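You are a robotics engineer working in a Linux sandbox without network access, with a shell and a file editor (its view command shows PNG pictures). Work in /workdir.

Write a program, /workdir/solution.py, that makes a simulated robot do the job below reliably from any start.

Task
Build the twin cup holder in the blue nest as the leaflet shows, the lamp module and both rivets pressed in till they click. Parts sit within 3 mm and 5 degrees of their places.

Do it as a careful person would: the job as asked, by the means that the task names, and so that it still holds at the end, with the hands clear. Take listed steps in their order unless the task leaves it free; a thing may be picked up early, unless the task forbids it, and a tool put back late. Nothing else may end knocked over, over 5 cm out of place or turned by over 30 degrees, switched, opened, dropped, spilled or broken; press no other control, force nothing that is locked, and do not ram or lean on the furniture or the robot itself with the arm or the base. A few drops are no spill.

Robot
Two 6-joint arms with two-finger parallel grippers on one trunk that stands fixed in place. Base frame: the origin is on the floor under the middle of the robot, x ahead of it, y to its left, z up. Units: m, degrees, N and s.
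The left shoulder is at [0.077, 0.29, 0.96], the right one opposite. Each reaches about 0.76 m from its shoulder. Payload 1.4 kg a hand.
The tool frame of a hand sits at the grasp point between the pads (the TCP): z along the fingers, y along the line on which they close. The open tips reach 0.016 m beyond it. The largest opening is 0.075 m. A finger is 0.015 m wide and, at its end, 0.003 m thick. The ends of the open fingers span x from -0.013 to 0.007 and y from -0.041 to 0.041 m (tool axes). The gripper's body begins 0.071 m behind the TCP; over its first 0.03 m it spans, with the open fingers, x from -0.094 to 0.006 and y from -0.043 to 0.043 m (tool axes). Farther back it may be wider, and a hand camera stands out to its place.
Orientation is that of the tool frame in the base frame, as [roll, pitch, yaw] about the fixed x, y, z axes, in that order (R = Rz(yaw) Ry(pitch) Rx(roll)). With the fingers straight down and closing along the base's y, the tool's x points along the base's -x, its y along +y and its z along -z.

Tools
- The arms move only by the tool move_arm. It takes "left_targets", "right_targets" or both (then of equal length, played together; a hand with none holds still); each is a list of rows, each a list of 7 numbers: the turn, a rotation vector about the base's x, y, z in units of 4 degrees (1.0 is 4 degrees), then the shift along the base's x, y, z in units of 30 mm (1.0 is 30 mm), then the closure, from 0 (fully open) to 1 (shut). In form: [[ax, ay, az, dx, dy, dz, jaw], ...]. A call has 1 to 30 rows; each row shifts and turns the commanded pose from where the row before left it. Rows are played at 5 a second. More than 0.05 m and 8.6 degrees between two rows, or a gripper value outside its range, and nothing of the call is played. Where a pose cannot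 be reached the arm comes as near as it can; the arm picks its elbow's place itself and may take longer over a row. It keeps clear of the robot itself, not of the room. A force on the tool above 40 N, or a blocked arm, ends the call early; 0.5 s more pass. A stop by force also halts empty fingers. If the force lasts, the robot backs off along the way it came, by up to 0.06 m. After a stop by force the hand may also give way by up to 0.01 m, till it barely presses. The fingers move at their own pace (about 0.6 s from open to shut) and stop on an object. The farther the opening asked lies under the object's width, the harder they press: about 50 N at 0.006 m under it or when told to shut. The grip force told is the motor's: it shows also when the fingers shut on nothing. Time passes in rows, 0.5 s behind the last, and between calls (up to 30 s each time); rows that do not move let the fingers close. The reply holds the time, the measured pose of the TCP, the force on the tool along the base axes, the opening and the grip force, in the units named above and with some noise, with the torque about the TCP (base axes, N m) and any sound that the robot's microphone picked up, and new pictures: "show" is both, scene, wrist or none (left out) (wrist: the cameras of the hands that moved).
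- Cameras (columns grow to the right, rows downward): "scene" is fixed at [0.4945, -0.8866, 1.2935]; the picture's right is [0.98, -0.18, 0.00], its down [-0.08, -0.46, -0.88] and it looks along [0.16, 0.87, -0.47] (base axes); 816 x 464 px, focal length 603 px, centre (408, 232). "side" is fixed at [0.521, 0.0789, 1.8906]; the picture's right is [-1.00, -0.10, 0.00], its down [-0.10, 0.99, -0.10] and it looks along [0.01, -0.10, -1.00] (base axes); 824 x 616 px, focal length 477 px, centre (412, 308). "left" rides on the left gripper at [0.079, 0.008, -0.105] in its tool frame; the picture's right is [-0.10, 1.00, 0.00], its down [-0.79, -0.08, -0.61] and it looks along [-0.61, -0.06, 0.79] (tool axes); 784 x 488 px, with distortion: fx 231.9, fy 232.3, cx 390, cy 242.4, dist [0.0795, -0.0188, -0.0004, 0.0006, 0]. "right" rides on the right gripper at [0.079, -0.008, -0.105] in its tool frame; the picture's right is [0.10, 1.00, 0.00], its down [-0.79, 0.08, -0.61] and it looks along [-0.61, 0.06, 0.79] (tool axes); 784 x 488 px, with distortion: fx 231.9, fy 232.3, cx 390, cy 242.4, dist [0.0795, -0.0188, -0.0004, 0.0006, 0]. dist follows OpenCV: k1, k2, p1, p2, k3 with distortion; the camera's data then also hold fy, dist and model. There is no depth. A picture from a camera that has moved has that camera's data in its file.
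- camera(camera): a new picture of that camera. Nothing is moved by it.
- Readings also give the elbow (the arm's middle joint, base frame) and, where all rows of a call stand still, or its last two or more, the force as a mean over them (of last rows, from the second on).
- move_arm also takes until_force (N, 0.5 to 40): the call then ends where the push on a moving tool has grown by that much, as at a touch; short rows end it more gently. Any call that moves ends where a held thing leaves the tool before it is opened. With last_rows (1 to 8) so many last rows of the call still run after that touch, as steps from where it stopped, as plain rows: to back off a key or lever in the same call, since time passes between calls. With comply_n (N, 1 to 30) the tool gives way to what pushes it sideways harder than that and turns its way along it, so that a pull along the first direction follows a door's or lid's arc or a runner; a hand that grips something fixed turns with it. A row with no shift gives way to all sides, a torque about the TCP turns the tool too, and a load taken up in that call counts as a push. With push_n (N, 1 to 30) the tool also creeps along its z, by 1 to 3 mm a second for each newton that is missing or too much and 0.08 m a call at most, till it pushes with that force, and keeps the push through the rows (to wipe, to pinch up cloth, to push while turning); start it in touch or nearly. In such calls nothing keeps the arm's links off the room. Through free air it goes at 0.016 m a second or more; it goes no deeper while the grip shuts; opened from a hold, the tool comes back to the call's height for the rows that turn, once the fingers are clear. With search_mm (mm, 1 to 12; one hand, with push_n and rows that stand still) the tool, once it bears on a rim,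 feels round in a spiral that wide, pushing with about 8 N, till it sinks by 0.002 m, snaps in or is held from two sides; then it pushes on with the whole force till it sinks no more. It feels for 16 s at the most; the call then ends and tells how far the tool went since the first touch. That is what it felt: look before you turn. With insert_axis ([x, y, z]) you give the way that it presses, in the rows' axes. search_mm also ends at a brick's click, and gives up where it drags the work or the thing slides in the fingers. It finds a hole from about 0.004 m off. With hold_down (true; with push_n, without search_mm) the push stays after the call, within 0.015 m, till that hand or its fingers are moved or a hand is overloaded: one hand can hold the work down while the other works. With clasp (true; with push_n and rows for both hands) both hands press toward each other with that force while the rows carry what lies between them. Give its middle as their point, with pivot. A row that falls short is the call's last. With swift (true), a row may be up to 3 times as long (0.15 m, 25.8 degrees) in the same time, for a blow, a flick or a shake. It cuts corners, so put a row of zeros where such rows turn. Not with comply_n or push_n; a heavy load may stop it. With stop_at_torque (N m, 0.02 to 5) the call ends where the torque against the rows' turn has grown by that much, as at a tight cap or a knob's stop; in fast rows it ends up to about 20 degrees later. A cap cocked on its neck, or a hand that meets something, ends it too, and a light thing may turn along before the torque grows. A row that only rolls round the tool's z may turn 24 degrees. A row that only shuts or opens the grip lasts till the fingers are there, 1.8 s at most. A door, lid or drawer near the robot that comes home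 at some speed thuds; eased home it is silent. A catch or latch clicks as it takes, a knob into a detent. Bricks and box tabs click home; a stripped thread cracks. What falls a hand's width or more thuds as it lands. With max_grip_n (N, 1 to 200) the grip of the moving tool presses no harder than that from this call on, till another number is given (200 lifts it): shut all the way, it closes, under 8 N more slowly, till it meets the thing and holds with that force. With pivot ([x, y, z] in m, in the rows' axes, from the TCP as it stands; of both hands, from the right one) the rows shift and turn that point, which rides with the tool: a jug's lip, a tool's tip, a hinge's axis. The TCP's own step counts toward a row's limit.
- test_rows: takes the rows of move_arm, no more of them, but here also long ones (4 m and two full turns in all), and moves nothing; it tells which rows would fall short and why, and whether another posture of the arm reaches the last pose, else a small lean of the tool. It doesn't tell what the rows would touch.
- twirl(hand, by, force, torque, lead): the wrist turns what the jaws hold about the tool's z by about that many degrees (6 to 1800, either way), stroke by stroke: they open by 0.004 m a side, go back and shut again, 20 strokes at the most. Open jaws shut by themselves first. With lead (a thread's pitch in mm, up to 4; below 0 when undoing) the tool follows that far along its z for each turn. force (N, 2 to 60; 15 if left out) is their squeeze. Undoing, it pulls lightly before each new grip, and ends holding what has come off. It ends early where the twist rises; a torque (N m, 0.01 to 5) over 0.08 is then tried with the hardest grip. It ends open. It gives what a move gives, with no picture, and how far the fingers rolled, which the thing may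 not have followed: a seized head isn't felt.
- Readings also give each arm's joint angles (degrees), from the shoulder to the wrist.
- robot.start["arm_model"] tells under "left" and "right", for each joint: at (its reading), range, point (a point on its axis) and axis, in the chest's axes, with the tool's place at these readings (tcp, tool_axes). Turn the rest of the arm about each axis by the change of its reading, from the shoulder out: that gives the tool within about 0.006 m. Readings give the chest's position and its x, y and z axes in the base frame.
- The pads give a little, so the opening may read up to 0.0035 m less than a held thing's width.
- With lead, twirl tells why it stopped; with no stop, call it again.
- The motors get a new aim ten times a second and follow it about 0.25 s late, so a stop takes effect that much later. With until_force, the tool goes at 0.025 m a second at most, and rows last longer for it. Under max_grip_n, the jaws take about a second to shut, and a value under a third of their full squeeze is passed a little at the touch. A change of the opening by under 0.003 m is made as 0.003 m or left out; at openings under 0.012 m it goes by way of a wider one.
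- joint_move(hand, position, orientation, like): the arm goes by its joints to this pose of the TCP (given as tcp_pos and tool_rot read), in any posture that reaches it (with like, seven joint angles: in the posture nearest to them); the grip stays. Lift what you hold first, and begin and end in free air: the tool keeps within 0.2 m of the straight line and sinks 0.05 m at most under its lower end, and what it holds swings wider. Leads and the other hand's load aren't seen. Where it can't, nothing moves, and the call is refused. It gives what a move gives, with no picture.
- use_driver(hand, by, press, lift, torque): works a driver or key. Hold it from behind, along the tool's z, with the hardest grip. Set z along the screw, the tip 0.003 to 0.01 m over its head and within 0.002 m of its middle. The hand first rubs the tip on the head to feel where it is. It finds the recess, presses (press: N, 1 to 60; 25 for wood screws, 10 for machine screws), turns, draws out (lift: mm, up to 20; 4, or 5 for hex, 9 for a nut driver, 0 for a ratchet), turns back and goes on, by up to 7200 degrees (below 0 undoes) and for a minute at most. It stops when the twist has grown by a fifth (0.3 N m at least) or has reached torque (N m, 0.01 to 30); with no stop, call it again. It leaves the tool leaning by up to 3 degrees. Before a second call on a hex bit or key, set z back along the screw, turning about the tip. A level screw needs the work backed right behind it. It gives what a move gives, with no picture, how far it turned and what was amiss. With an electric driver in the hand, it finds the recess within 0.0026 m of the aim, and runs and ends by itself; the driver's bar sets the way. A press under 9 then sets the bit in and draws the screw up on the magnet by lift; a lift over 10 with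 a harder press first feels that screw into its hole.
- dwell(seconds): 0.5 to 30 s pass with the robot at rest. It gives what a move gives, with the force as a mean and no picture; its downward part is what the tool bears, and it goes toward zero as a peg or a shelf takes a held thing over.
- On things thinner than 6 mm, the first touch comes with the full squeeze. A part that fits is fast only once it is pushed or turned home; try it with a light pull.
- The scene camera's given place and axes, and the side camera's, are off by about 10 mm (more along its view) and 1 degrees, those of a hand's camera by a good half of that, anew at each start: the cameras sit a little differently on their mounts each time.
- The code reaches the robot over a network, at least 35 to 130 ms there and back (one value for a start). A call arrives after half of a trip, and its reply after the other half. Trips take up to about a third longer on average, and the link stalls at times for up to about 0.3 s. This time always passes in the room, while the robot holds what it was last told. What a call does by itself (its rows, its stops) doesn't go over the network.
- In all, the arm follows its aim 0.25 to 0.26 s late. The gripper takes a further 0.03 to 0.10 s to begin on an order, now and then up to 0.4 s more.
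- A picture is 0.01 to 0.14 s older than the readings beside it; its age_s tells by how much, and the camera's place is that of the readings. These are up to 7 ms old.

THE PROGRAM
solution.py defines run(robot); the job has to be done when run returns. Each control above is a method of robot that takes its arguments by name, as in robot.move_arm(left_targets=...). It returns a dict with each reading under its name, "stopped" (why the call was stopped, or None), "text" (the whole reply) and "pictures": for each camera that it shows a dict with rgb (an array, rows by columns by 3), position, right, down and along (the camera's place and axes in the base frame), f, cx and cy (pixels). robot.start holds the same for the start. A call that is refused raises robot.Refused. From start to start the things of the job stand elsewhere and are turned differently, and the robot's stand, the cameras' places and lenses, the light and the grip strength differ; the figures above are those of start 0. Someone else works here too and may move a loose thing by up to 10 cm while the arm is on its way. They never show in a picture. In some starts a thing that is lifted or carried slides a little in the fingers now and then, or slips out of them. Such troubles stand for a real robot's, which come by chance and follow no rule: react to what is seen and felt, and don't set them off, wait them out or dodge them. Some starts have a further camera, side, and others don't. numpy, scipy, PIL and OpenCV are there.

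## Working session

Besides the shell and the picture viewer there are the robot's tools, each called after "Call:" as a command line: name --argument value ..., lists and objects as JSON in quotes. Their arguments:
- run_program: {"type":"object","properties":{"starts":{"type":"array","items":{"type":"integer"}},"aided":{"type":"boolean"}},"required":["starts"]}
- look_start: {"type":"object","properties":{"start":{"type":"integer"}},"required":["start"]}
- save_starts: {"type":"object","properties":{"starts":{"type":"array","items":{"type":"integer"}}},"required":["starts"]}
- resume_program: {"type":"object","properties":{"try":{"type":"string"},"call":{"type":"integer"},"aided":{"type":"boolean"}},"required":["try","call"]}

Start 0 reads:
time: 0.0
left_tcp_pos: [0.3051, 0.1408, 0.9603]
left_tool_rot: [179.9, 0.9, 179.7]
left_ft_force: [-0.3, -0.7, -0.8]
left_torque: [0.01, -0.01, 0.01]
left_finger_gap: 0.075
left_grip_force: 0.1
left_joint angles: [29.1, 12.1, 0.0, 95.5, 71.7, 90.5, 28.8]
left_elbow: [0.1258, 0.2631, 1.2178]
right_tcp_pos: [0.2593, -0.4611, 0.9598]
right_tool_rot: [-179.7, -1.4, -180.0]
right_ft_force: [-0.2, 0.3, -0.3]
right_torque: [0.0, -0.01, -0.04]
right_finger_gap: 0.075
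right_grip_force: 0.0
right_joint angles: [-32.9, 5.4, 0.0, 103.7, 71.8, 91.0, -33.0]
right_elbow: [0.098, -0.3239, 1.223]
chest position: [0.0001, -0.0001, 0.9597]
chest axes: [[1.0, -0.0004, 0.0], [0.0004, 1.0, 0.0], [0.0, 0.0, 1.0]]
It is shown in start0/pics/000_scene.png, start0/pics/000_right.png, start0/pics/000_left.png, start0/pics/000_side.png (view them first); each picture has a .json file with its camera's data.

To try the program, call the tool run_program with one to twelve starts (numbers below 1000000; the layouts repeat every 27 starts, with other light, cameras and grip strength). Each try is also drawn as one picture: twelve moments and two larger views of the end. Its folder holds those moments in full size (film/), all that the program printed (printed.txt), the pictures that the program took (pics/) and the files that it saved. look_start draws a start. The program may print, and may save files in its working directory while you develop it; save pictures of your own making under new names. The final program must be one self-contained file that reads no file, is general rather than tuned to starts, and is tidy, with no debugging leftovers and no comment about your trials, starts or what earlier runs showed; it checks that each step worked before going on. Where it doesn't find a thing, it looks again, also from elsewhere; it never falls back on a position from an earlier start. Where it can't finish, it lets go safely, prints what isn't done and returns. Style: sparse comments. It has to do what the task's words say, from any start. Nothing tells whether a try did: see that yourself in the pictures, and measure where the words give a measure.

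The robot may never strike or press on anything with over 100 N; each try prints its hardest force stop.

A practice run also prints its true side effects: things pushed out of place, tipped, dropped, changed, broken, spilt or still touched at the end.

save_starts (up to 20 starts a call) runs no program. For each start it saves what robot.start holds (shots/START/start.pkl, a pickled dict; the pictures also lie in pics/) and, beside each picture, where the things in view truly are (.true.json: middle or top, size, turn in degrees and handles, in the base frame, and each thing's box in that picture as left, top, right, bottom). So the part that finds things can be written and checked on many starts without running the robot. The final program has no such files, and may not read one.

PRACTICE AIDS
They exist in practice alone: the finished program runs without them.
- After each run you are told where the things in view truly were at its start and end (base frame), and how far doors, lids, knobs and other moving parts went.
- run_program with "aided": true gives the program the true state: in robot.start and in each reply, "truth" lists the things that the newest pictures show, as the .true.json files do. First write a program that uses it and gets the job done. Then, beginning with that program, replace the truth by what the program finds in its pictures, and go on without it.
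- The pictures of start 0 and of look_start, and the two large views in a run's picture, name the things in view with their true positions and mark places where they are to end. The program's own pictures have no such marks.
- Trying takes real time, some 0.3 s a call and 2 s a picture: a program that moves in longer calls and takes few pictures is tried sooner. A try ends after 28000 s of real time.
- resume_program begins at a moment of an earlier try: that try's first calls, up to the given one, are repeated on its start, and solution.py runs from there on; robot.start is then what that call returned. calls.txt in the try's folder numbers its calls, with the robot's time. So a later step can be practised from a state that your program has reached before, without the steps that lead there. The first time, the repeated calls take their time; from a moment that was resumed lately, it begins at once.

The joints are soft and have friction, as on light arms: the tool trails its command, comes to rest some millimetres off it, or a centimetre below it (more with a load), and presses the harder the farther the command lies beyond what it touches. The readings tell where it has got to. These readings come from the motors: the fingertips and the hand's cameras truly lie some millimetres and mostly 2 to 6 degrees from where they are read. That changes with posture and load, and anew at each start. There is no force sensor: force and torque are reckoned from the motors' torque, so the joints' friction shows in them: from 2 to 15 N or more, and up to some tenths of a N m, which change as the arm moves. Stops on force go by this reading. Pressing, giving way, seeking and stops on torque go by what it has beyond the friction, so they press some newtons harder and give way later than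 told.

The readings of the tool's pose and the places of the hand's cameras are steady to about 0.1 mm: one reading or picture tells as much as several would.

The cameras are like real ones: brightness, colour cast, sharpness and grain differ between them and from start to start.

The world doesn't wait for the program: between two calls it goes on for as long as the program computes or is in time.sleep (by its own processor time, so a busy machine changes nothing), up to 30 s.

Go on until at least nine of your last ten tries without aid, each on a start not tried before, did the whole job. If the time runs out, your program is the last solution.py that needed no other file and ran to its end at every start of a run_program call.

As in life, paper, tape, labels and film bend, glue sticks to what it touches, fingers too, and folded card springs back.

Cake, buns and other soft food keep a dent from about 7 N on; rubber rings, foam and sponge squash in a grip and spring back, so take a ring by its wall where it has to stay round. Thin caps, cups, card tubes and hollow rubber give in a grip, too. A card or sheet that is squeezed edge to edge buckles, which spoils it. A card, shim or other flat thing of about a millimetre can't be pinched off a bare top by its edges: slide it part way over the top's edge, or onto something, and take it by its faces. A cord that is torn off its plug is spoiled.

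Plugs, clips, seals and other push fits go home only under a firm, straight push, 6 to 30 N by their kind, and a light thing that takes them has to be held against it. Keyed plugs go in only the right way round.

```bash
cd /workdir; ls -laR . | head -60; nproc; free -g; python3 -c "import cv2, scipy, numpy, sys; print(cv2.__version__, scipy.__version__, numpy.__version__, sys.version)"
```

```text
.:
total 16
drwxr-xr-x  4 agent agent 4096 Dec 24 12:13 .
drwxr-xr-x 22 root  root  4096 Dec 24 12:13 ..
drwxr-xr-x  2 agent agent 4096 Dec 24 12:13 pics
drwxr-xr-x  3 agent agent 4096 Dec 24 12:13 start0

./pics:
total 8
drwxr-xr-x 2 agent agent 4096 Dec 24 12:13 .
drwxr-xr-x 4 agent agent 4096 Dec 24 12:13 ..

./start0:
total 12
drwxr-xr-x 3 agent agent 4096 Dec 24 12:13 .
drwxr-xr-x 4 agent agent 4096 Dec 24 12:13 ..
drwxr-xr-x 2 agent agent 4096 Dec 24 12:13 pics

./start0/pics:
total 2484
drwxr-xr-x 2 agent agent   4096 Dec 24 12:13 .
drwxr-xr-x 3 agent agent   4096 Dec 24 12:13 ..
-rw-r--r-- 1 agent agent    275 Jan  1  1970 000_left.json
-rw-r--r-- 1 agent agent 525118 Jan  1  1970 000_left.png
-rw-r--r-- 1 agent agent    279 Jan  1  1970 000_right.json
-rw-r--r-- 1 agent agent 553037 Jan  1  1970 000_right.png
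-rw-r--r-- 1 agent agent    198 Jan  1  1970 000_scene.json
-rw-r--r-- 1 agent agent 593043 Jan  1  1970 000_scene.png
-rw-r--r-- 1 agent agent    196 Jan  1  1970 000_side.json
-rw-r--r-- 1 agent agent 838930 Jan  1  1970 000_side.png
2
               total        used        free      shared  buff/cache   available
Mem:               3           0           3           0           0           3
Swap:              0           0           0
4.12.0 1.16.1 2.3.5 3.13.15 (main, Aug  5 2026, 12:25:43) [GCC 15.3.0]
```

View /workdir/start0/pics/000_scene.png

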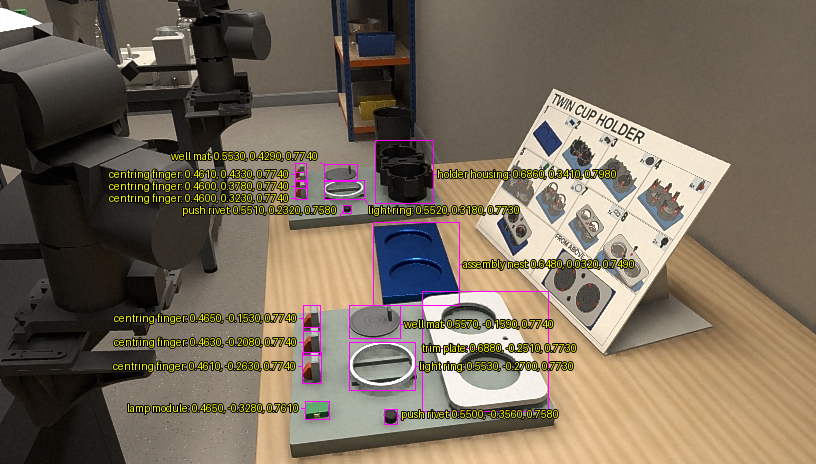

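View /workdir/start0/pics/000_right.png

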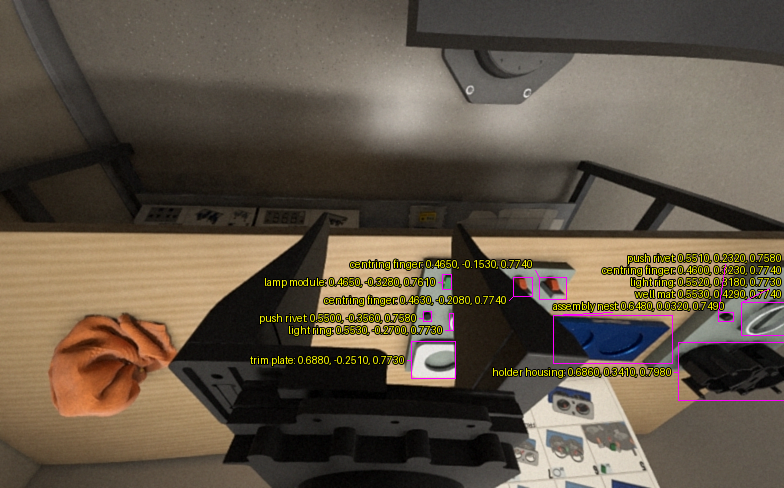

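View /workdir/start0/pics/000_left.png

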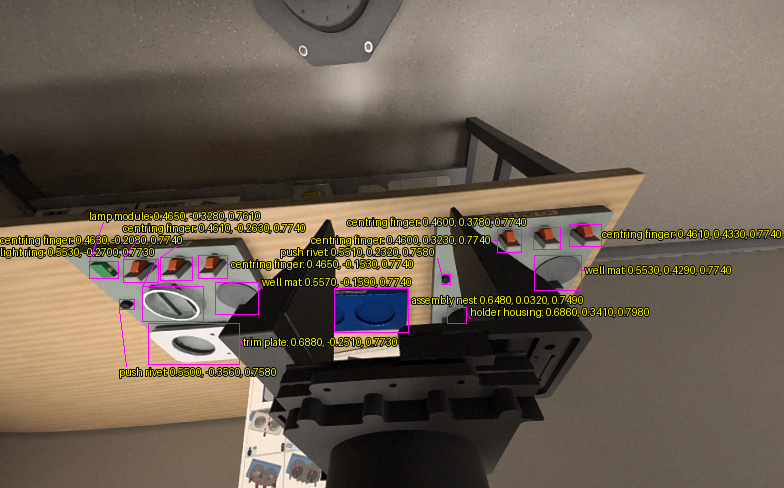

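View /workdir/start0/pics/000_side.png

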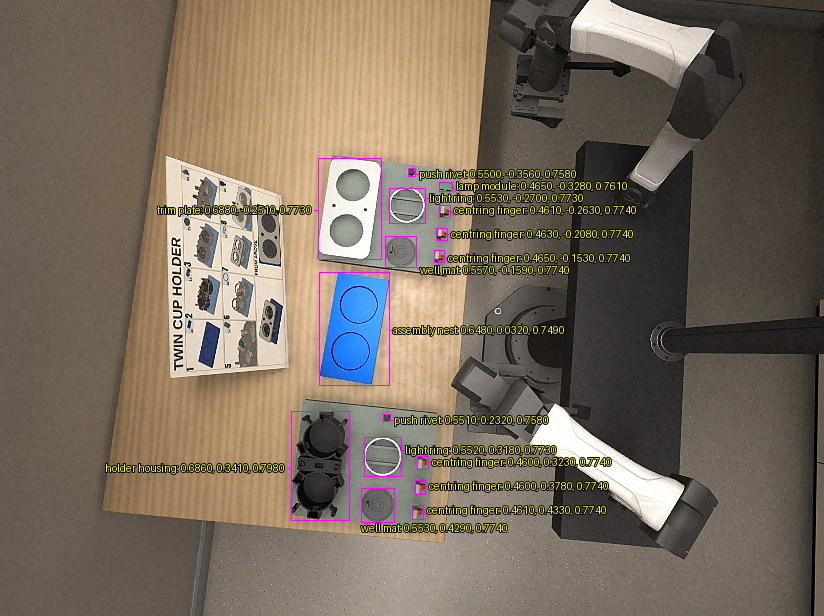

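Call:
save_starts --starts '[0,1,2,3,4,5,6,7,8,9,10,11,12,13,14,15,16,17,18,19]'

```text
shots/0: start.pkl, pics/000_scene.true.json, pics/000_right.true.json, pics/000_left.true.json, pics/000_side.true.json
shots/1: start.pkl, pics/000_scene.true.json, pics/000_right.true.json, pics/000_left.true.json, pics/000_side.true.json
shots/2: start.pkl, pics/000_scene.true.json, pics/000_right.true.json, pics/000_left.true.json, pics/000_side.true.json
shots/3: start.pkl, pics/000_scene.true.json, pics/000_right.true.json, pics/000_left.true.json, pics/000_side.true.json
shots/4: start.pkl, pics/000_scene.true.json, pics/000_right.true.json, pics/000_left.true.json, pics/000_side.true.json
shots/5: start.pkl, pics/000_scene.true.json, pics/000_right.true.json, pics/000_left.true.json, pics/000_side.true.json
shots/6: start.pkl, pics/000_scene.true.json, pics/000_right.true.json, pics/000_left.true.json, pics/000_side.true.json
shots/7: start.pkl, pics/000_scene.true.json, pics/000_right.true.json, pics/000_left.true.json, pics/000_side.true.json
shots/8: start.pkl, pics/000_scene.true.json, pics/000_right.true.json, pics/000_left.true.json, pics/000_side.true.json
shots/9: start.pkl, pics/000_scene.true.json, pics/000_right.true.json, pics/000_left.true.json, pics/000_side.true.json
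shots/10: start.pkl, pics/000_scene.true.json, pics/000_right.true.json, pics/000_left.true.json, pics/000_side.true.json
shots/11: start.pkl, pics/000_scene.true.json, pics/000_right.true.json, pics/000_left.true.json, pics/000_side.true.json
shots/12: start.pkl, pics/000_scene.true.json, pics/000_right.true.json, pics/000_left.true.json, pics/000_side.true.json
shots/13: start.pkl, pics/000_scene.true.json, pics/000_right.true.json, pics/000_left.true.json, pics/000_side.true.json
shots/14: start.pkl, pics/000_scene.true.json, pics/000_right.true.json, pics/000_left.true.json, pics/000_side.true.json
shots/15: start.pkl, pics/000_scene.true.json, pics/000_right.true.json, pics/000_left.true.json, pics/000_side.true.json
shots/16: start.pkl, pics/000_scene.true.json, pics/000_right.true.json, pics/000_left.true.json, pics/000_side.true.json
shots/17: start.pkl, pics/000_scene.true.json, pics/000_right.true.json, pics/000_left.true.json, pics/000_side.true.json
shots/18: start.pkl, pics/000_scene.true.json, pics/000_right.true.json, pics/000_left.true.json, pics/000_side.true.json
shots/19: start.pkl, pics/000_scene.true.json, pics/000_right.true.json, pics/000_left.true.json, pics/000_side.true.json
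```

```bash
cd /workdir; cat start0/pics/*.json; pip list 2>/dev/null
```

```text
{"position": [0.2242, 0.1492, 1.0647], "right": [0.102, 0.9948, 0.0026], "down": [0.7772, -0.0812, 0.624], "along": [0.6209, -0.0617, -0.7814], "f": 231.9, "cx": 390.0, "cy": 242.4, "fy": 232.3, "dist": [0.0795, -0.0188, -0.0004, 0.0006, 0], "model": "radial", "age_s": 0.13}{"position": [0.1832, -0.4688, 1.0668], "right": [-0.0997, 0.9951, -0.0036], "down": [0.8016, 0.0825, 0.5921], "along": [0.5895, 0.0562, -0.8058], "f": 231.9, "cx": 390.0, "cy": 242.4, "fy": 232.3, "dist": [0.0795, -0.0188, -0.0004, 0.0006, 0], "model": "radial", "age_s": 0.115}{"position": [0.4945, -0.8866, 1.2935], "right": [0.984, -0.1782, 0.0], "down": [-0.0837, -0.4621, -0.8829], "along": [0.1573, 0.8687, -0.4696], "f": 603.0, "cx": 408.0, "cy": 232.0, "age_s": 0.116}{"position": [0.521, 0.0789, 1.8906], "right": [-0.9953, -0.0965, 0.0], "down": [-0.096, 0.9908, -0.0958], "along": [0.0092, -0.0954, -0.9954], "f": 477.2, "cx": 412.0, "cy": 308.0, "age_s": 0.12}
```

```bash
cd /workdir; ls shots/0 shots/0/pics; cat shots/0/pics/000_side.true.json; python3 -c "
import pickle
d=pickle.load(open('shots/0/start.pkl','rb'))
for k,v in d.items():
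    if k=='pictures':
        for c,p in v.items(): print(c,{a:(b if a!='rgb' else b.shape) for a,b in p.items()})
    else: print(k,v)
"
```

```text
shots/0:
pics
start.pkl

shots/0/pics:
000_left.json
000_left.png
000_left.true.json
000_right.json
000_right.png
000_right.true.json
000_scene.json
000_scene.png
000_scene.true.json
000_side.json
000_side.png
000_side.true.json
{"time_s": 0.0, "things": [{"name": "assembly nest", "centre": [0.648, 0.032, 0.749], "size": [0.25, 0.124, 0.018], "yaw": -94.0, "tilt": 0, "foot_top_z": [0.74, 0.758], "box": [319, 272, 389, 385]}, {"name": "holder housing", "centre": [0.686, 0.341, 0.798], "size": [0.226, 0.112, 0.073], "yaw": -91.0, "tilt": 0, "foot_top_z": [0.762, 0.835], "box": [291, 411, 349, 520]}, {"name": "trim plate", "centre": [0.688, -0.251, 0.773], "size": [0.238, 0.122, 0.008], "yaw": -92.0, "tilt": 0, "foot_top_z": [0.769, 0.777], "box": [318, 158, 381, 259]}, {"name": "well mat", "centre": [0.553, 0.429, 0.774], "size": [0.075, 0.075, 0.024], "yaw": -91.0, "tilt": 0, "foot_top_z": [0.762, 0.786], "box": [361, 488, 394, 522]}, {"name": "light ring", "centre": [0.552, 0.318, 0.773], "size": [0.084, 0.086, 0.009], "yaw": -91.0, "tilt": 0, "foot_top_z": [0.769, 0.778], "box": [364, 437, 401, 476]}, {"name": "centring finger", "centre": [0.461, 0.433, 0.774], "size": [0.02, 0.022, 0.044], "yaw": -91.0, "tilt": 0, "foot_top_z": [0.752, 0.795], "box": [412, 505, 423, 519]}, {"name": "centring finger", "centre": [0.46, 0.378, 0.774], "size": [0.02, 0.022, 0.044], "yaw": -91.0, "tilt": 0, "foot_top_z": [0.752, 0.795], "box": [415, 480, 425, 494]}, {"name": "centring finger", "centre": [0.46, 0.323, 0.774], "size": [0.02, 0.022, 0.044], "yaw": -91.0, "tilt": 0, "foot_top_z": [0.752, 0.795], "box": [417, 456, 428, 469]}, {"name":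 "well mat", "centre": [0.557, -0.159, 0.774], "size": [0.075, 0.075, 0.024], "yaw": -92.0, "tilt": 0, "foot_top_z": [0.762, 0.786], "box": [385, 236, 416, 267]}, {"name": "light ring", "centre": [0.553, -0.27, 0.773], "size": [0.084, 0.086, 0.009], "yaw": -92.0, "tilt": 0, "foot_top_z": [0.769, 0.778], "box": [389, 188, 425, 223]}, {"name": "centring finger", "centre": [0.465, -0.153, 0.774], "size": [0.02, 0.022, 0.044], "yaw": -92.0, "tilt": 0, "foot_top_z": [0.752, 0.795], "box": [434, 250, 444, 262]}, {"name": "centring finger", "centre": [0.463, -0.208, 0.774], "size": [0.02, 0.022, 0.044], "yaw": -92.0, "tilt": 0, "foot_top_z": [0.752, 0.795], "box": [436, 228, 447, 240]}, {"name": "centring finger", "centre": [0.461, -0.263, 0.774], "size": [0.02, 0.022, 0.044], "yaw": -92.0, "tilt": 0, "foot_top_z": [0.752, 0.795], "box": [439, 205, 450, 217]}, {"name": "push rivet", "centre": [0.551, 0.232, 0.758], "size": [0.016, 0.016, 0.028], "yaw": -91.0, "tilt": 0, "foot_top_z": [0.744, 0.772], "box": [383, 414, 390, 421]}, {"name": "push rivet", "centre": [0.55, -0.356, 0.758], "size": [0.016, 0.016, 0.028], "yaw": -92.0, "tilt": 0, "foot_top_z": [0.744, 0.772], "box": [408, 168, 415, 176]}, {"name": "lamp module", "centre": [0.465, -0.328, 0.761], "size": [0.018, 0.028, 0.022], "yaw": -92.0, "tilt": 0, "foot_top_z": [0.75, 0.771], "box": [439, 182, 452, 191]}]}stopped None
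text time: 0.0
left_tcp_pos: [0.3051, 0.1408, 0.9603]
left_tool_rot: [179.9, 0.9, 179.7]
left_ft_force: [-0.3, -0.7, -0.8]
left_torque: [0.01, -0.01, 0.01]
left_finger_gap: 0.075
left_grip_force: 0.1
left_joint angles: [29.1, 12.1, 0.0, 95.5, 71.7, 90.5, 28.8]
left_elbow: [0.1258, 0.2631, 1.2178]
right_tcp_pos: [0.2593, -0.4611, 0.9598]
right_tool_rot: [-179.7, -1.4, -180.0]
right_ft_force: [-0.2, 0.3, -0.3]
right_torque: [0.0, -0.01, -0.04]
right_finger_gap: 0.075
right_grip_force: 0.0
right_joint angles: [-32.9, 5.4, 0.0, 103.7, 71.8, 91.0, -33.0]
right_elbow: [0.098, -0.3239, 1.223]
chest position: [0.0001, -0.0001, 0.9597]
chest axes: [[1.0, -0.0004, 0.0], [0.0004, 1.0, 0.0], [0.0, 0.0, 1.0]]
time 0.0
left_tcp_pos [0.3051, 0.1408, 0.9603]
left_tool_rot [179.9, 0.9, 179.7]
left_ft_force [-0.3, -0.7, -0.8]
left_torque [0.01, -0.01, 0.01]
left_finger_gap 0.075
left_grip_force 0.1
left_joint angles [29.1, 12.1, 0.0, 95.5, 71.7, 90.5, 28.8]
left_elbow [0.1258, 0.2631, 1.2178]
right_tcp_pos [0.2593, -0.4611, 0.9598]
right_tool_rot [-179.7, -1.4, -180.0]
right_ft_force [-0.2, 0.3, -0.3]
right_torque [0.0, -0.01, -0.04]
right_finger_gap 0.075
right_grip_force 0.0
right_joint angles [-32.9, 5.4, 0.0, 103.7, 71.8, 91.0, -33.0]
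right_elbow [0.098, -0.3239, 1.223]
chest position [0.0001, -0.0001, 0.9597]
chest axes [[1.0, -0.0004, 0.0], [0.0004, 1.0, 0.0], [0.0, 0.0, 1.0]]
scene {'position': array([ 0.4945, -0.8866,  1.2935]), 'right': array([ 0.984 , -0.1782,  0.    ]), 'down': array([-0.0837, -0.4621, -0.8829]), 'along': array([ 0.1573,  0.8687, -0.4696]), 'f': 603.0, 'cx': 408.0, 'cy': 232.0, 'age_s': 0.116, 'rgb': (464, 816, 3)}
right {'position': array([ 0.1832, -0.4688,  1.0668]), 'right': array([-0.0997,  0.9951, -0.0036]), 'down': array([0.8016, 0.0825, 0.5921]), 'along': array([ 0.5895,  0.0562, -0.8058]), 'f': 231.9, 'cx': 390.0, 'cy': 242.4, 'fy': 232.3, 'dist': array([ 0.0795, -0.0188, -0.0004,  0.0006,  0.    ]), 'model': 'radial', 'age_s': 0.115, 'rgb': (488, 784, 3)}
left {'position': array([0.2242, 0.1492, 1.0647]), 'right': array([0.102 , 0.9948, 0.0026]), 'down': array([ 0.7772, -0.0812,  0.624 ]), 'along': array([ 0.6209, -0.0617, -0.7814]), 'f': 231.9, 'cx': 390.0, 'cy': 242.4, 'fy': 232.3, 'dist': array([ 0.0795, -0.0188, -0.0004,  0.0006,  0.    ]), 'model': 'radial', 'age_s': 0.13, 'rgb': (488, 784, 3)}
side {'position': array([0.521 , 0.0789, 1.8906]), 'right': array([-0.9953, -0.0965,  0.    ]), 'down': array([-0.096 ,  0.9908, -0.0958]), 'along': array([ 0.0092, -0.0954, -0.9954]), 'f': 477.2, 'cx': 412.0, 'cy': 308.0, 'age_s': 0.12, 'rgb': (616, 824, 3)}
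arm_model {'left': {'at': [29.12, 12.05, 0.0, 95.48, 71.72, 90.5, 28.79], 'range': [[-148.0, 173.0], [-88.0, 118.0], [0.0, 0.0], [2.0, 175.0], [-88.0, 88.0], [2.0, 178.0], [-118.0, 118.0]], 'point': [[0.06, 0.3, -0.0409], [0.0775, 0.2902, 0.0], [0.0775, 0.2902, 0.0], [0.1256, 0.2634, 0.2582], [0.3455, 0.1409, 0.2416], [0.3809, 0.1213, 0.1681], [0.3469, 0.1405, 0.1323]], 'axis': [[0.0, 0.0, -1.0], [0.4866, 0.8736, 0.0], [0.0, 0.0, 0.0], [0.4866, 0.8736, 0.0], [0.4866, 0.8736, 0.0], [0.8735, -0.4866, 0.0131], [-0.0157, -0.0012, 0.9999]], 'slides': [False, False, False, False, False, False, False], 'tcp': [0.305, 0.1409, 0.0006], 'tool_axes': [[-0.9999, 0.0056, -0.0157], [0.0056, 1.0, 0.0013], [0.0157, 0.0012, -0.9999]]}, 'right': {'at': [-32.91, 5.44, 0.0, 103.72, 71.81, 91.02, -32.97], 'range': [[-148.0, 173.0], [-88.0, 118.0], [0.0, 0.0], [2.0, 175.0], [-88.0, 88.0], [2.0, 178.0], [-118.0, 118.0]], 'point': [[0.06, -0.3, -0.0409], [0.0768, -0.3108, 0.0], [0.0768, -0.3108, 0.0], [0.0978, -0.3244, 0.2628], [0.3086, -0.4609, 0.2391], [0.3407, -0.4817, 0.1644], [0.3067, -0.4604, 0.1298]], 'axis': [[0.0, 0.0, 1.0], [0.5433, 0.8395, 0.0], [0.0, 0.0, 0.0], [0.5433, 0.8395, 0.0], [0.5433, 0.8395, 0.0], [-0.8394, 0.5433, 0.017], [-0.0239, -0.0058, -0.9997]], 'slides': [False, False, False, False, False, False, False], 'tcp': [0.2596, -0.4612, -0.0001], 'tool_axes': [[-0.9997, -0.0011, 0.0239], [-0.0012, 1.0, -0.0058], [-0.0239, -0.0058, -0.9997]]}}
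```

Call:
save_starts --starts '[20,21,22,23,24,25,26,27,28,29]'

```text
shots/20: start.pkl, pics/000_scene.true.json, pics/000_right.true.json, pics/000_left.true.json, pics/000_side.true.json
shots/21: start.pkl, pics/000_scene.true.json, pics/000_right.true.json, pics/000_left.true.json, pics/000_side.true.json
shots/22: start.pkl, pics/000_scene.true.json, pics/000_right.true.json, pics/000_left.true.json, pics/000_side.true.json
shots/23: start.pkl, pics/000_scene.true.json, pics/000_right.true.json, pics/000_left.true.json, pics/000_side.true.json
shots/24: start.pkl, pics/000_scene.true.json, pics/000_right.true.json, pics/000_left.true.json, pics/000_side.true.json
shots/25: start.pkl, pics/000_scene.true.json, pics/000_right.true.json, pics/000_left.true.json, pics/000_side.true.json
shots/26: start.pkl, pics/000_scene.true.json, pics/000_right.true.json, pics/000_left.true.json, pics/000_side.true.json
shots/27: start.pkl, pics/000_scene.true.json, pics/000_right.true.json, pics/000_left.true.json, pics/000_side.true.json
shots/28: start.pkl, pics/000_scene.true.json, pics/000_right.true.json, pics/000_left.true.json, pics/000_side.true.json
shots/29: start.pkl, pics/000_scene.true.json, pics/000_right.true.json, pics/000_left.true.json, pics/000_side.true.json
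```

```bash
cd /workdir; mkdir -p tools v; cat > tools/ls_starts.py <<'E'
import pickle, json, glob, os
for s in range(30):
    d=pickle.load(open(f'shots/{s}/start.pkl','rb'))
    T={}
    for f in glob.glob(f'shots/{s}/pics/*.true.json'):
        for t in json.load(open(f))['things']:
            T[(t['name'],tuple(t['centre']))]=t
    print('---',s,list(d['pictures']), 'scene',d['pictures']['scene']['position'],d['pictures']['scene']['f'], d['pictures']['scene']['rgb'].shape,'chest',d['chest position'], d['left_tcp_pos'], d['right_tcp_pos'])
    for k in sorted(T):
        if k[0] in('assembly nest','holder housing','trim plate','lamp module'): print('   ',k,T[k]['yaw'],T[k]['size'])
    print('   n',len(T), set(k[0] for k in T)-{'assembly nest','holder housing','trim plate','lamp module','well mat','light ring','centring finger','push rivet'})
E
python3 tools/ls_starts.py
```

```text
--- 0 ['scene', 'right', 'left', 'side'] scene [ 0.4945 -0.8866  1.2935] 603.0 (464, 816, 3) chest [0.0001, -0.0001, 0.9597] [0.3051, 0.1408, 0.9603] [0.2593, -0.4611, 0.9598]
    ('assembly nest', (0.648, 0.032, 0.749)) -94.0 [0.25, 0.124, 0.018]
    ('holder housing', (0.686, 0.341, 0.798)) -91.0 [0.226, 0.112, 0.073]
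    ('lamp module', (0.465, -0.328, 0.761)) -92.0 [0.018, 0.028, 0.022]
    ('trim plate', (0.688, -0.251, 0.773)) -92.0 [0.238, 0.122, 0.008]
   n 16 set()
--- 1 ['scene', 'right', 'left', 'side'] scene [ 0.5189 -0.9159  1.1197] 602.4 (464, 816, 3) chest [-0.0, 0.0001, 0.9598] [0.3178, 0.1099, 0.9602] [0.2908, -0.1622, 1.0023]
    ('assembly nest', (0.598, -0.003, 0.749)) -72.0 [0.25, 0.124, 0.018]
    ('holder housing', (0.629, 0.295, 0.798)) -93.0 [0.226, 0.112, 0.073]
    ('lamp module', (0.397, -0.397, 0.761)) -90.0 [0.018, 0.028, 0.022]
    ('trim plate', (0.617, -0.311, 0.773)) -90.0 [0.238, 0.122, 0.008]
   n 16 set()
--- 2 ['scene', 'right', 'left', 'side'] scene [-0.0579  1.1349  1.176 ] 637.4 (464, 816, 3) chest [-0.0001, 0.0001, 0.9599] [0.2756, 0.4436, 1.0011] [0.306, -0.5459, 0.9617]
    ('assembly nest', (0.681, 0.002, 0.749)) -106.0 [0.25, 0.124, 0.018]
    ('holder housing', (0.689, 0.289, 0.798)) -90.0 [0.226, 0.112, 0.073]
    ('lamp module', (0.463, -0.387, 0.761)) -96.0 [0.018, 0.028, 0.022]
    ('trim plate', (0.691, -0.325, 0.773)) -96.0 [0.238, 0.122, 0.008]
   n 16 set()
--- 3 ['scene', 'right', 'left', 'side'] scene [0.461  0.95   1.1483] 630.5 (464, 816, 3) chest [0.0, -0.0, 0.9601] [0.353, 0.1783, 0.9611] [0.2614, -0.4628, 0.9889]
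    ('assembly nest', (0.639, 0.032, 0.749)) -89.0 [0.25, 0.124, 0.018]
    ('holder housing', (0.69, 0.351, 0.798)) -86.0 [0.226, 0.112, 0.073]
    ('lamp module', (0.454, -0.328, 0.761)) -92.0 [0.018, 0.028, 0.022]
    ('trim plate', (0.676, -0.249, 0.773)) -92.0 [0.238, 0.122, 0.008]
   n 16 set()
--- 4 ['scene', 'right', 'left', 'side'] scene [0.1044 0.8121 1.1422] 637.4 (464, 816, 3) chest [0.0002, -0.0001, 0.9599] [0.315, 0.1175, 0.988] [0.2474, -0.4835, 0.9888]
    ('assembly nest', (0.616, 0.005, 0.749)) -98.0 [0.25, 0.124, 0.018]
    ('holder housing', (0.64, 0.299, 0.798)) -88.0 [0.226, 0.112, 0.073]
    ('lamp module', (0.411, -0.392, 0.761)) -94.0 [0.018, 0.028, 0.022]
    ('trim plate', (0.636, -0.322, 0.773)) -94.0 [0.238, 0.122, 0.008]
   n 16 set()
--- 5 ['scene', 'right', 'left', 'side'] scene [ 0.0431 -0.7735  1.0521] 637.4 (464, 816, 3) chest [0.0002, -0.0002, 0.96] [0.2764, 0.4426, 0.9932] [0.3492, -0.1855, 0.961]
    ('assembly nest', (0.597, -0.004, 0.749)) -85.0 [0.25, 0.124, 0.018]
    ('holder housing', (0.641, 0.278, 0.798)) -91.0 [0.226, 0.112, 0.073]
    ('lamp module', (0.407, -0.369, 0.761)) -91.0 [0.018, 0.028, 0.022]
    ('trim plate', (0.628, -0.288, 0.773)) -91.0 [0.238, 0.122, 0.008]
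   n 16 set()
--- 6 ['scene', 'right', 'left', 'side'] scene [-0.0463 -1.1766  1.1142] 637.4 (464, 816, 3) chest [-0.0, -0.0001, 0.9599] [0.3206, 0.0908, 0.9616] [0.2963, -0.1542, 1.0269]
    ('assembly nest', (0.597, -0.003, 0.749)) -102.0 [0.25, 0.124, 0.018]
    ('holder housing', (0.634, 0.311, 0.798)) -90.0 [0.226, 0.112, 0.073]
    ('lamp module', (0.398, -0.382, 0.761)) -97.0 [0.018, 0.028, 0.022]
    ('trim plate', (0.627, -0.325, 0.773)) -97.0 [0.238, 0.122, 0.008]
   n 16 set()
--- 7 ['scene', 'right', 'left', 'side'] scene [-0.1365  1.049   1.1934] 637.4 (464, 816, 3) chest [-0.0, -0.0001, 0.96] [0.3114, 0.1195, 0.9611] [0.306, -0.545, 0.9611]
    ('assembly nest', (0.666, -0.004, 0.749)) -85.0 [0.25, 0.124, 0.018]
    ('holder housing', (0.678, 0.294, 0.798)) -92.0 [0.226, 0.112, 0.073]
    ('lamp module', (0.449, -0.386, 0.761)) -96.0 [0.018, 0.028, 0.022]
    ('trim plate', (0.676, -0.323, 0.773)) -96.0 [0.238, 0.122, 0.008]
   n 16 set()
--- 8 ['scene', 'right', 'left', 'side'] scene [ 0.5138 -0.9259  1.1484] 637.4 (464, 816, 3) chest [-0.0001, 0.0001, 0.9599] [0.3439, 0.1966, 0.961] [0.2731, -0.4513, 0.9586]
    ('assembly nest', (0.64, 0.09, 0.749)) -90.0 [0.25, 0.124, 0.018]
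    ('holder housing', (0.681, 0.369, 0.798)) -88.0 [0.226, 0.112, 0.073]
    ('lamp module', (0.471, -0.311, 0.761)) -84.0 [0.018, 0.028, 0.022]
    ('trim plate', (0.681, -0.203, 0.773)) -84.0 [0.238, 0.122, 0.008]
   n 16 set()
--- 9 ['scene', 'right', 'left', 'side'] scene [ 0.1705 -0.8643  1.071 ] 629.9 (464, 816, 3) chest [0.0, -0.0001, 0.9599] [0.2863, 0.4191, 0.9564] [0.3043, -0.2498, 0.9998]
    ('assembly nest', (0.59, -0.06, 0.749)) -90.0 [0.25, 0.124, 0.018]
    ('holder housing', (0.64, 0.234, 0.798)) -85.0 [0.226, 0.112, 0.073]
    ('lamp module', (0.435, -0.421, 0.761)) -90.0 [0.018, 0.028, 0.022]
    ('trim plate', (0.655, -0.335, 0.773)) -90.0 [0.238, 0.122, 0.008]
   n 16 set()
--- 10 ['scene', 'right', 'left', 'side'] scene [0.5277 0.9057 1.2793] 561.1 (464, 816, 3) chest [-0.0001, 0.0001, 0.96] [0.2596, 0.466, 0.959] [0.2658, -0.4608, 0.9861]
    ('assembly nest', (0.64, 0.04, 0.749)) -90.0 [0.25, 0.124, 0.018]
    ('holder housing', (0.677, 0.324, 0.798)) -96.0 [0.226, 0.112, 0.073]
    ('lamp module', (0.461, -0.319, 0.761)) -91.0 [0.018, 0.028, 0.022]
    ('trim plate', (0.683, -0.238, 0.773)) -91.0 [0.238, 0.122, 0.008]
   n 16 set()
--- 11 ['scene', 'right', 'left', 'side'] scene [-0.0611 -1.1278  1.1983] 637.4 (464, 816, 3) chest [0.0, 0.0001, 0.9599] [0.32, 0.1021, 0.9606] [0.2871, -0.1711, 0.9947]
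    ('assembly nest', (0.534, -0.016, 0.749)) -99.0 [0.25, 0.124, 0.018]
    ('holder housing', (0.576, 0.273, 0.798)) -98.0 [0.226, 0.112, 0.073]
    ('lamp module', (0.379, -0.393, 0.761)) -89.0 [0.018, 0.028, 0.022]
    ('trim plate', (0.597, -0.303, 0.773)) -89.0 [0.238, 0.122, 0.008]
   n 16 set()
--- 12 ['scene', 'right', 'left', 'side'] scene [ 0.2895 -0.8925  1.1124] 637.4 (464, 816, 3) chest [-0.0001, -0.0001, 0.9598] [0.2443, 0.4821, 0.9594] [0.2746, -0.4416, 0.9885]
    ('assembly nest', (0.692, 0.096, 0.749)) -82.0 [0.25, 0.124, 0.018]
    ('holder housing', (0.685, 0.409, 0.798)) -86.0 [0.226, 0.112, 0.073]
    ('lamp module', (0.464, -0.28, 0.761)) -95.0 [0.018, 0.028, 0.022]
    ('trim plate', (0.69, -0.215, 0.773)) -95.0 [0.238, 0.122, 0.008]
   n 16 set()
--- 13 ['scene', 'right', 'left', 'side'] scene [ 0.3595 -0.9331  1.2401] 637.4 (464, 816, 3) chest [-0.0, -0.0001, 0.9599] [0.2775, 0.4442, 0.9589] [0.247, -0.4813, 0.9592]
    ('assembly nest', (0.668, -0.013, 0.749)) -91.0 [0.25, 0.124, 0.018]
    ('holder housing', (0.686, 0.298, 0.798)) -82.0 [0.226, 0.112, 0.073]
    ('lamp module', (0.445, -0.373, 0.761)) -92.0 [0.018, 0.028, 0.022]
    ('trim plate', (0.667, -0.295, 0.773)) -92.0 [0.238, 0.122, 0.008]
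   n 16 set()
--- 14 ['scene', 'right', 'left', 'side'] scene [ 0.0928 -0.794   1.2119] 589.3 (464, 816, 3) chest [-0.0001, 0.0, 0.9601] [0.2803, 0.4407, 1.003] [0.3387, -0.2068, 0.9603]
    ('assembly nest', (0.603, -0.021, 0.749)) -93.0 [0.25, 0.124, 0.018]
    ('holder housing', (0.629, 0.279, 0.798)) -98.0 [0.226, 0.112, 0.073]
    ('lamp module', (0.393, -0.397, 0.761)) -89.0 [0.018, 0.028, 0.022]
    ('trim plate', (0.613, -0.31, 0.773)) -89.0 [0.238, 0.122, 0.008]
   n 16 set()
--- 15 ['scene', 'right', 'left', 'side'] scene [0.1995 0.8346 1.202 ] 578.3 (464, 816, 3) chest [-0.0, 0.0, 0.9599] [0.3221, 0.0892, 0.9614] [0.306, -0.1321, 0.961]
    ('assembly nest', (0.563, -0.006, 0.749)) -94.0 [0.25, 0.124, 0.018]
    ('holder housing', (0.575, 0.288, 0.798)) -92.0 [0.226, 0.112, 0.073]
    ('lamp module', (0.376, -0.381, 0.761)) -88.0 [0.018, 0.028, 0.022]
    ('trim plate', (0.593, -0.288, 0.773)) -88.0 [0.238, 0.122, 0.008]
   n 16 set()
--- 16 ['scene', 'right', 'left', 'side'] scene [ 0.5919 -0.9624  1.2373] 637.4 (464, 816, 3) chest [-0.0001, -0.0001, 0.9603] [0.2787, 0.4411, 1.0204] [0.2477, -0.4832, 0.9592]
    ('assembly nest', (0.647, -0.014, 0.749)) -82.0 [0.25, 0.124, 0.018]
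    ('holder housing', (0.675, 0.269, 0.798)) -94.0 [0.226, 0.112, 0.073]
    ('lamp module', (0.485, -0.379, 0.761)) -91.0 [0.018, 0.028, 0.022]
    ('trim plate', (0.707, -0.298, 0.773)) -91.0 [0.238, 0.122, 0.008]
   n 16 set()
--- 17 ['scene', 'right', 'left', 'side'] scene [0.263  0.791  1.2349] 570.6 (464, 816, 3) chest [0.0001, -0.0, 0.9599] [0.3234, 0.0862, 0.9608] [0.3033, -0.5485, 0.9606]
    ('assembly nest', (0.59, -0.01, 0.749)) -90.0 [0.25, 0.124, 0.018]
    ('holder housing', (0.636, 0.266, 0.798)) -91.0 [0.226, 0.112, 0.073]
    ('lamp module', (0.411, -0.371, 0.761)) -94.0 [0.018, 0.028, 0.022]
    ('trim plate', (0.637, -0.301, 0.773)) -94.0 [0.238, 0.122, 0.008]
   n 16 set()
--- 18 ['scene', 'right', 'left', 'side'] scene [ 0.0233 -0.7524  1.1455] 637.4 (464, 816, 3) chest [0.0001, -0.0, 0.96] [0.2798, 0.4375, 0.9588] [0.3411, -0.1985, 0.9609]
    ('assembly nest', (0.613, -0.013, 0.749)) -79.0 [0.25, 0.124, 0.018]
    ('holder housing', (0.63, 0.284, 0.798)) -87.0 [0.226, 0.112, 0.073]
    ('lamp module', (0.425, -0.398, 0.761)) -86.0 [0.018, 0.028, 0.022]
    ('trim plate', (0.639, -0.298, 0.773)) -86.0 [0.238, 0.122, 0.008]
   n 16 set()
--- 19 ['scene', 'right', 'left', 'side'] scene [ 0.3682 -0.8555  1.2753] 538.3 (464, 816, 3) chest [-0.0001, -0.0001, 0.9599] [0.289, 0.4211, 0.9584] [0.3196, -0.2316, 1.0078]
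    ('assembly nest', (0.59, -0.06, 0.749)) -90.0 [0.25, 0.124, 0.018]
    ('holder housing', (0.626, 0.217, 0.798)) -92.0 [0.226, 0.112, 0.073]
    ('lamp module', (0.423, -0.42, 0.761)) -91.0 [0.018, 0.028, 0.022]
    ('trim plate', (0.644, -0.338, 0.773)) -91.0 [0.238, 0.122, 0.008]
   n 16 set()
--- 20 ['scene', 'right', 'left', 'side'] scene [0.3614 0.8947 1.1171] 637.4 (464, 816, 3) chest [0.0, -0.0001, 0.96] [0.2884, 0.4172, 0.9931] [0.2225, -0.5009, 0.9605]
    ('assembly nest', (0.59, -0.06, 0.749)) -90.0 [0.25, 0.124, 0.018]
    ('holder housing', (0.64, 0.217, 0.798)) -89.0 [0.226, 0.112, 0.073]
    ('lamp module', (0.433, -0.434, 0.761)) -87.0 [0.018, 0.028, 0.022]
    ('trim plate', (0.648, -0.337, 0.773)) -87.0 [0.238, 0.122, 0.008]
   n 16 set()
--- 21 ['scene', 'right', 'left', 'side'] scene [0.2674 0.9045 1.1069] 637.4 (464, 816, 3) chest [-0.0001, -0.0, 0.9601] [0.2738, 0.4494, 1.0205] [0.2482, -0.4754, 1.028]
    ('assembly nest', (0.625, 0.0, 0.749)) -96.0 [0.25, 0.124, 0.018]
    ('holder housing', (0.634, 0.31, 0.798)) -91.0 [0.226, 0.112, 0.073]
    ('lamp module', (0.411, -0.375, 0.761)) -94.0 [0.018, 0.028, 0.022]
    ('trim plate', (0.636, -0.305, 0.773)) -94.0 [0.238, 0.122, 0.008]
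   n 16 set()
--- 22 ['scene', 'right', 'left', 'side'] scene [0.0752 0.8715 1.1434] 637.4 (464, 816, 3) chest [-0.0001, -0.0001, 0.96] [0.3001, 0.1444, 1.0086] [0.2748, -0.4442, 1.0004]
    ('assembly nest', (0.641, 0.09, 0.749)) -87.0 [0.25, 0.124, 0.018]
    ('holder housing', (0.685, 0.375, 0.798)) -93.0 [0.226, 0.112, 0.073]
    ('lamp module', (0.449, -0.285, 0.761)) -96.0 [0.018, 0.028, 0.022]
    ('trim plate', (0.677, -0.225, 0.773)) -96.0 [0.238, 0.122, 0.008]
   n 16 set()
--- 23 ['scene', 'right', 'left', 'side'] scene [-0.1816  1.126   1.152 ] 637.4 (464, 816, 3) chest [0.0, 0.0002, 0.96] [0.3455, 0.1914, 0.9599] [0.2708, -0.4456, 0.9565]
    ('assembly nest', (0.655, 0.082, 0.749)) -91.0 [0.25, 0.124, 0.018]
    ('holder housing', (0.678, 0.388, 0.798)) -88.0 [0.226, 0.112, 0.073]
    ('lamp module', (0.468, -0.294, 0.761)) -88.0 [0.018, 0.028, 0.022]
    ('trim plate', (0.685, -0.201, 0.773)) -88.0 [0.238, 0.122, 0.008]
   n 16 set()
--- 24 ['scene', 'right', 'left', 'side'] scene [0.6636 1.0013 1.1942] 637.4 (464, 816, 3) chest [0.0001, -0.0, 0.9599] [0.3423, 0.1964, 0.9612] [0.2773, -0.446, 0.9593]
    ('assembly nest', (0.644, 0.092, 0.749)) -93.0 [0.25, 0.124, 0.018]
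    ('holder housing', (0.692, 0.374, 0.798)) -91.0 [0.226, 0.112, 0.073]
    ('lamp module', (0.458, -0.279, 0.761)) -94.0 [0.018, 0.028, 0.022]
    ('trim plate', (0.684, -0.211, 0.773)) -94.0 [0.238, 0.122, 0.008]
   n 16 set()
--- 25 ['scene', 'right', 'left', 'side'] scene [ 0.07   -1.0968  1.2735] 637.4 (464, 816, 3) chest [-0.0001, -0.0001, 0.96] [0.2649, 0.4578, 0.9591] [0.3528, -0.1783, 0.961]
    ('assembly nest', (0.64, 0.029, 0.749)) -89.0 [0.25, 0.124, 0.018]
    ('holder housing', (0.677, 0.334, 0.798)) -89.0 [0.226, 0.112, 0.073]
    ('lamp module', (0.464, -0.342, 0.761)) -87.0 [0.018, 0.028, 0.022]
    ('trim plate', (0.679, -0.247, 0.773)) -87.0 [0.238, 0.122, 0.008]
   n 16 set()
--- 26 ['scene', 'right', 'left', 'side'] scene [-0.0257  1.208   1.2992] 637.4 (464, 816, 3) chest [-0.0, 0.0, 0.9601] [0.29, 0.165, 1.0226] [0.2893, -0.4246, 0.9597]
    ('assembly nest', (0.64, 0.14, 0.749)) -90.0 [0.25, 0.124, 0.018]
    ('holder housing', (0.685, 0.42, 0.798)) -91.0 [0.226, 0.112, 0.073]
    ('lamp module', (0.463, -0.217, 0.761)) -92.0 [0.018, 0.028, 0.022]
    ('trim plate', (0.686, -0.142, 0.773)) -92.0 [0.238, 0.122, 0.008]
   n 16 set()
--- 27 ['scene', 'right', 'left', 'side'] scene [ 0.9819 -0.7561  1.3145] 615.8 (464, 816, 3) chest [-0.0, 0.0001, 0.96] [0.3057, 0.1324, 0.9609] [0.2611, -0.4616, 0.96]
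    ('assembly nest', (0.648, 0.032, 0.749)) -94.0 [0.25, 0.124, 0.018]
    ('holder housing', (0.686, 0.341, 0.798)) -91.0 [0.226, 0.112, 0.073]
    ('lamp module', (0.465, -0.328, 0.761)) -92.0 [0.018, 0.028, 0.022]
    ('trim plate', (0.688, -0.251, 0.773)) -92.0 [0.238, 0.122, 0.008]
   n 16 set()
--- 28 ['scene', 'right', 'left', 'side'] scene [-0.0427 -0.7676  1.093 ] 637.4 (464, 816, 3) chest [0.0, 0.0, 0.96] [0.3242, 0.0895, 0.9603] [0.3449, -0.1901, 0.9608]
    ('assembly nest', (0.598, -0.003, 0.749)) -72.0 [0.25, 0.124, 0.018]
    ('holder housing', (0.629, 0.295, 0.798)) -93.0 [0.226, 0.112, 0.073]
    ('lamp module', (0.397, -0.397, 0.761)) -90.0 [0.018, 0.028, 0.022]
    ('trim plate', (0.617, -0.311, 0.773)) -90.0 [0.238, 0.122, 0.008]
   n 16 set()
--- 29 ['scene', 'right', 'left', 'side'] scene [ 0.0555 -0.7668  1.1059] 637.4 (464, 816, 3) chest [0.0, -0.0001, 0.9601] [0.3098, 0.1221, 0.961] [0.3516, -0.1812, 0.9606]
    ('assembly nest', (0.681, 0.002, 0.749)) -106.0 [0.25, 0.124, 0.018]
    ('holder housing', (0.689, 0.289, 0.798)) -90.0 [0.226, 0.112, 0.073]
    ('lamp module', (0.463, -0.387, 0.761)) -96.0 [0.018, 0.028, 0.022]
    ('trim plate', (0.691, -0.325, 0.773)) -96.0 [0.238, 0.122, 0.008]
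   n 16 set()
```

```bash
cd /workdir; python3 -c "
import pickle, cv2, numpy as np
ims=[]
for s in range(12):
    d=pickle.load(open(f'shots/{s}/start.pkl','rb'))
    im=d['pictures']['scene']['rgb'][:,:,::-1]
    ims.append(cv2.resize(im,(612,348)))
M=np.vstack([np.hstack(ims[i*3:i*3+3]) for i in range(4)])
cv2.imwrite('v/scenes.png',M)
"
```

```text
(no output)
```

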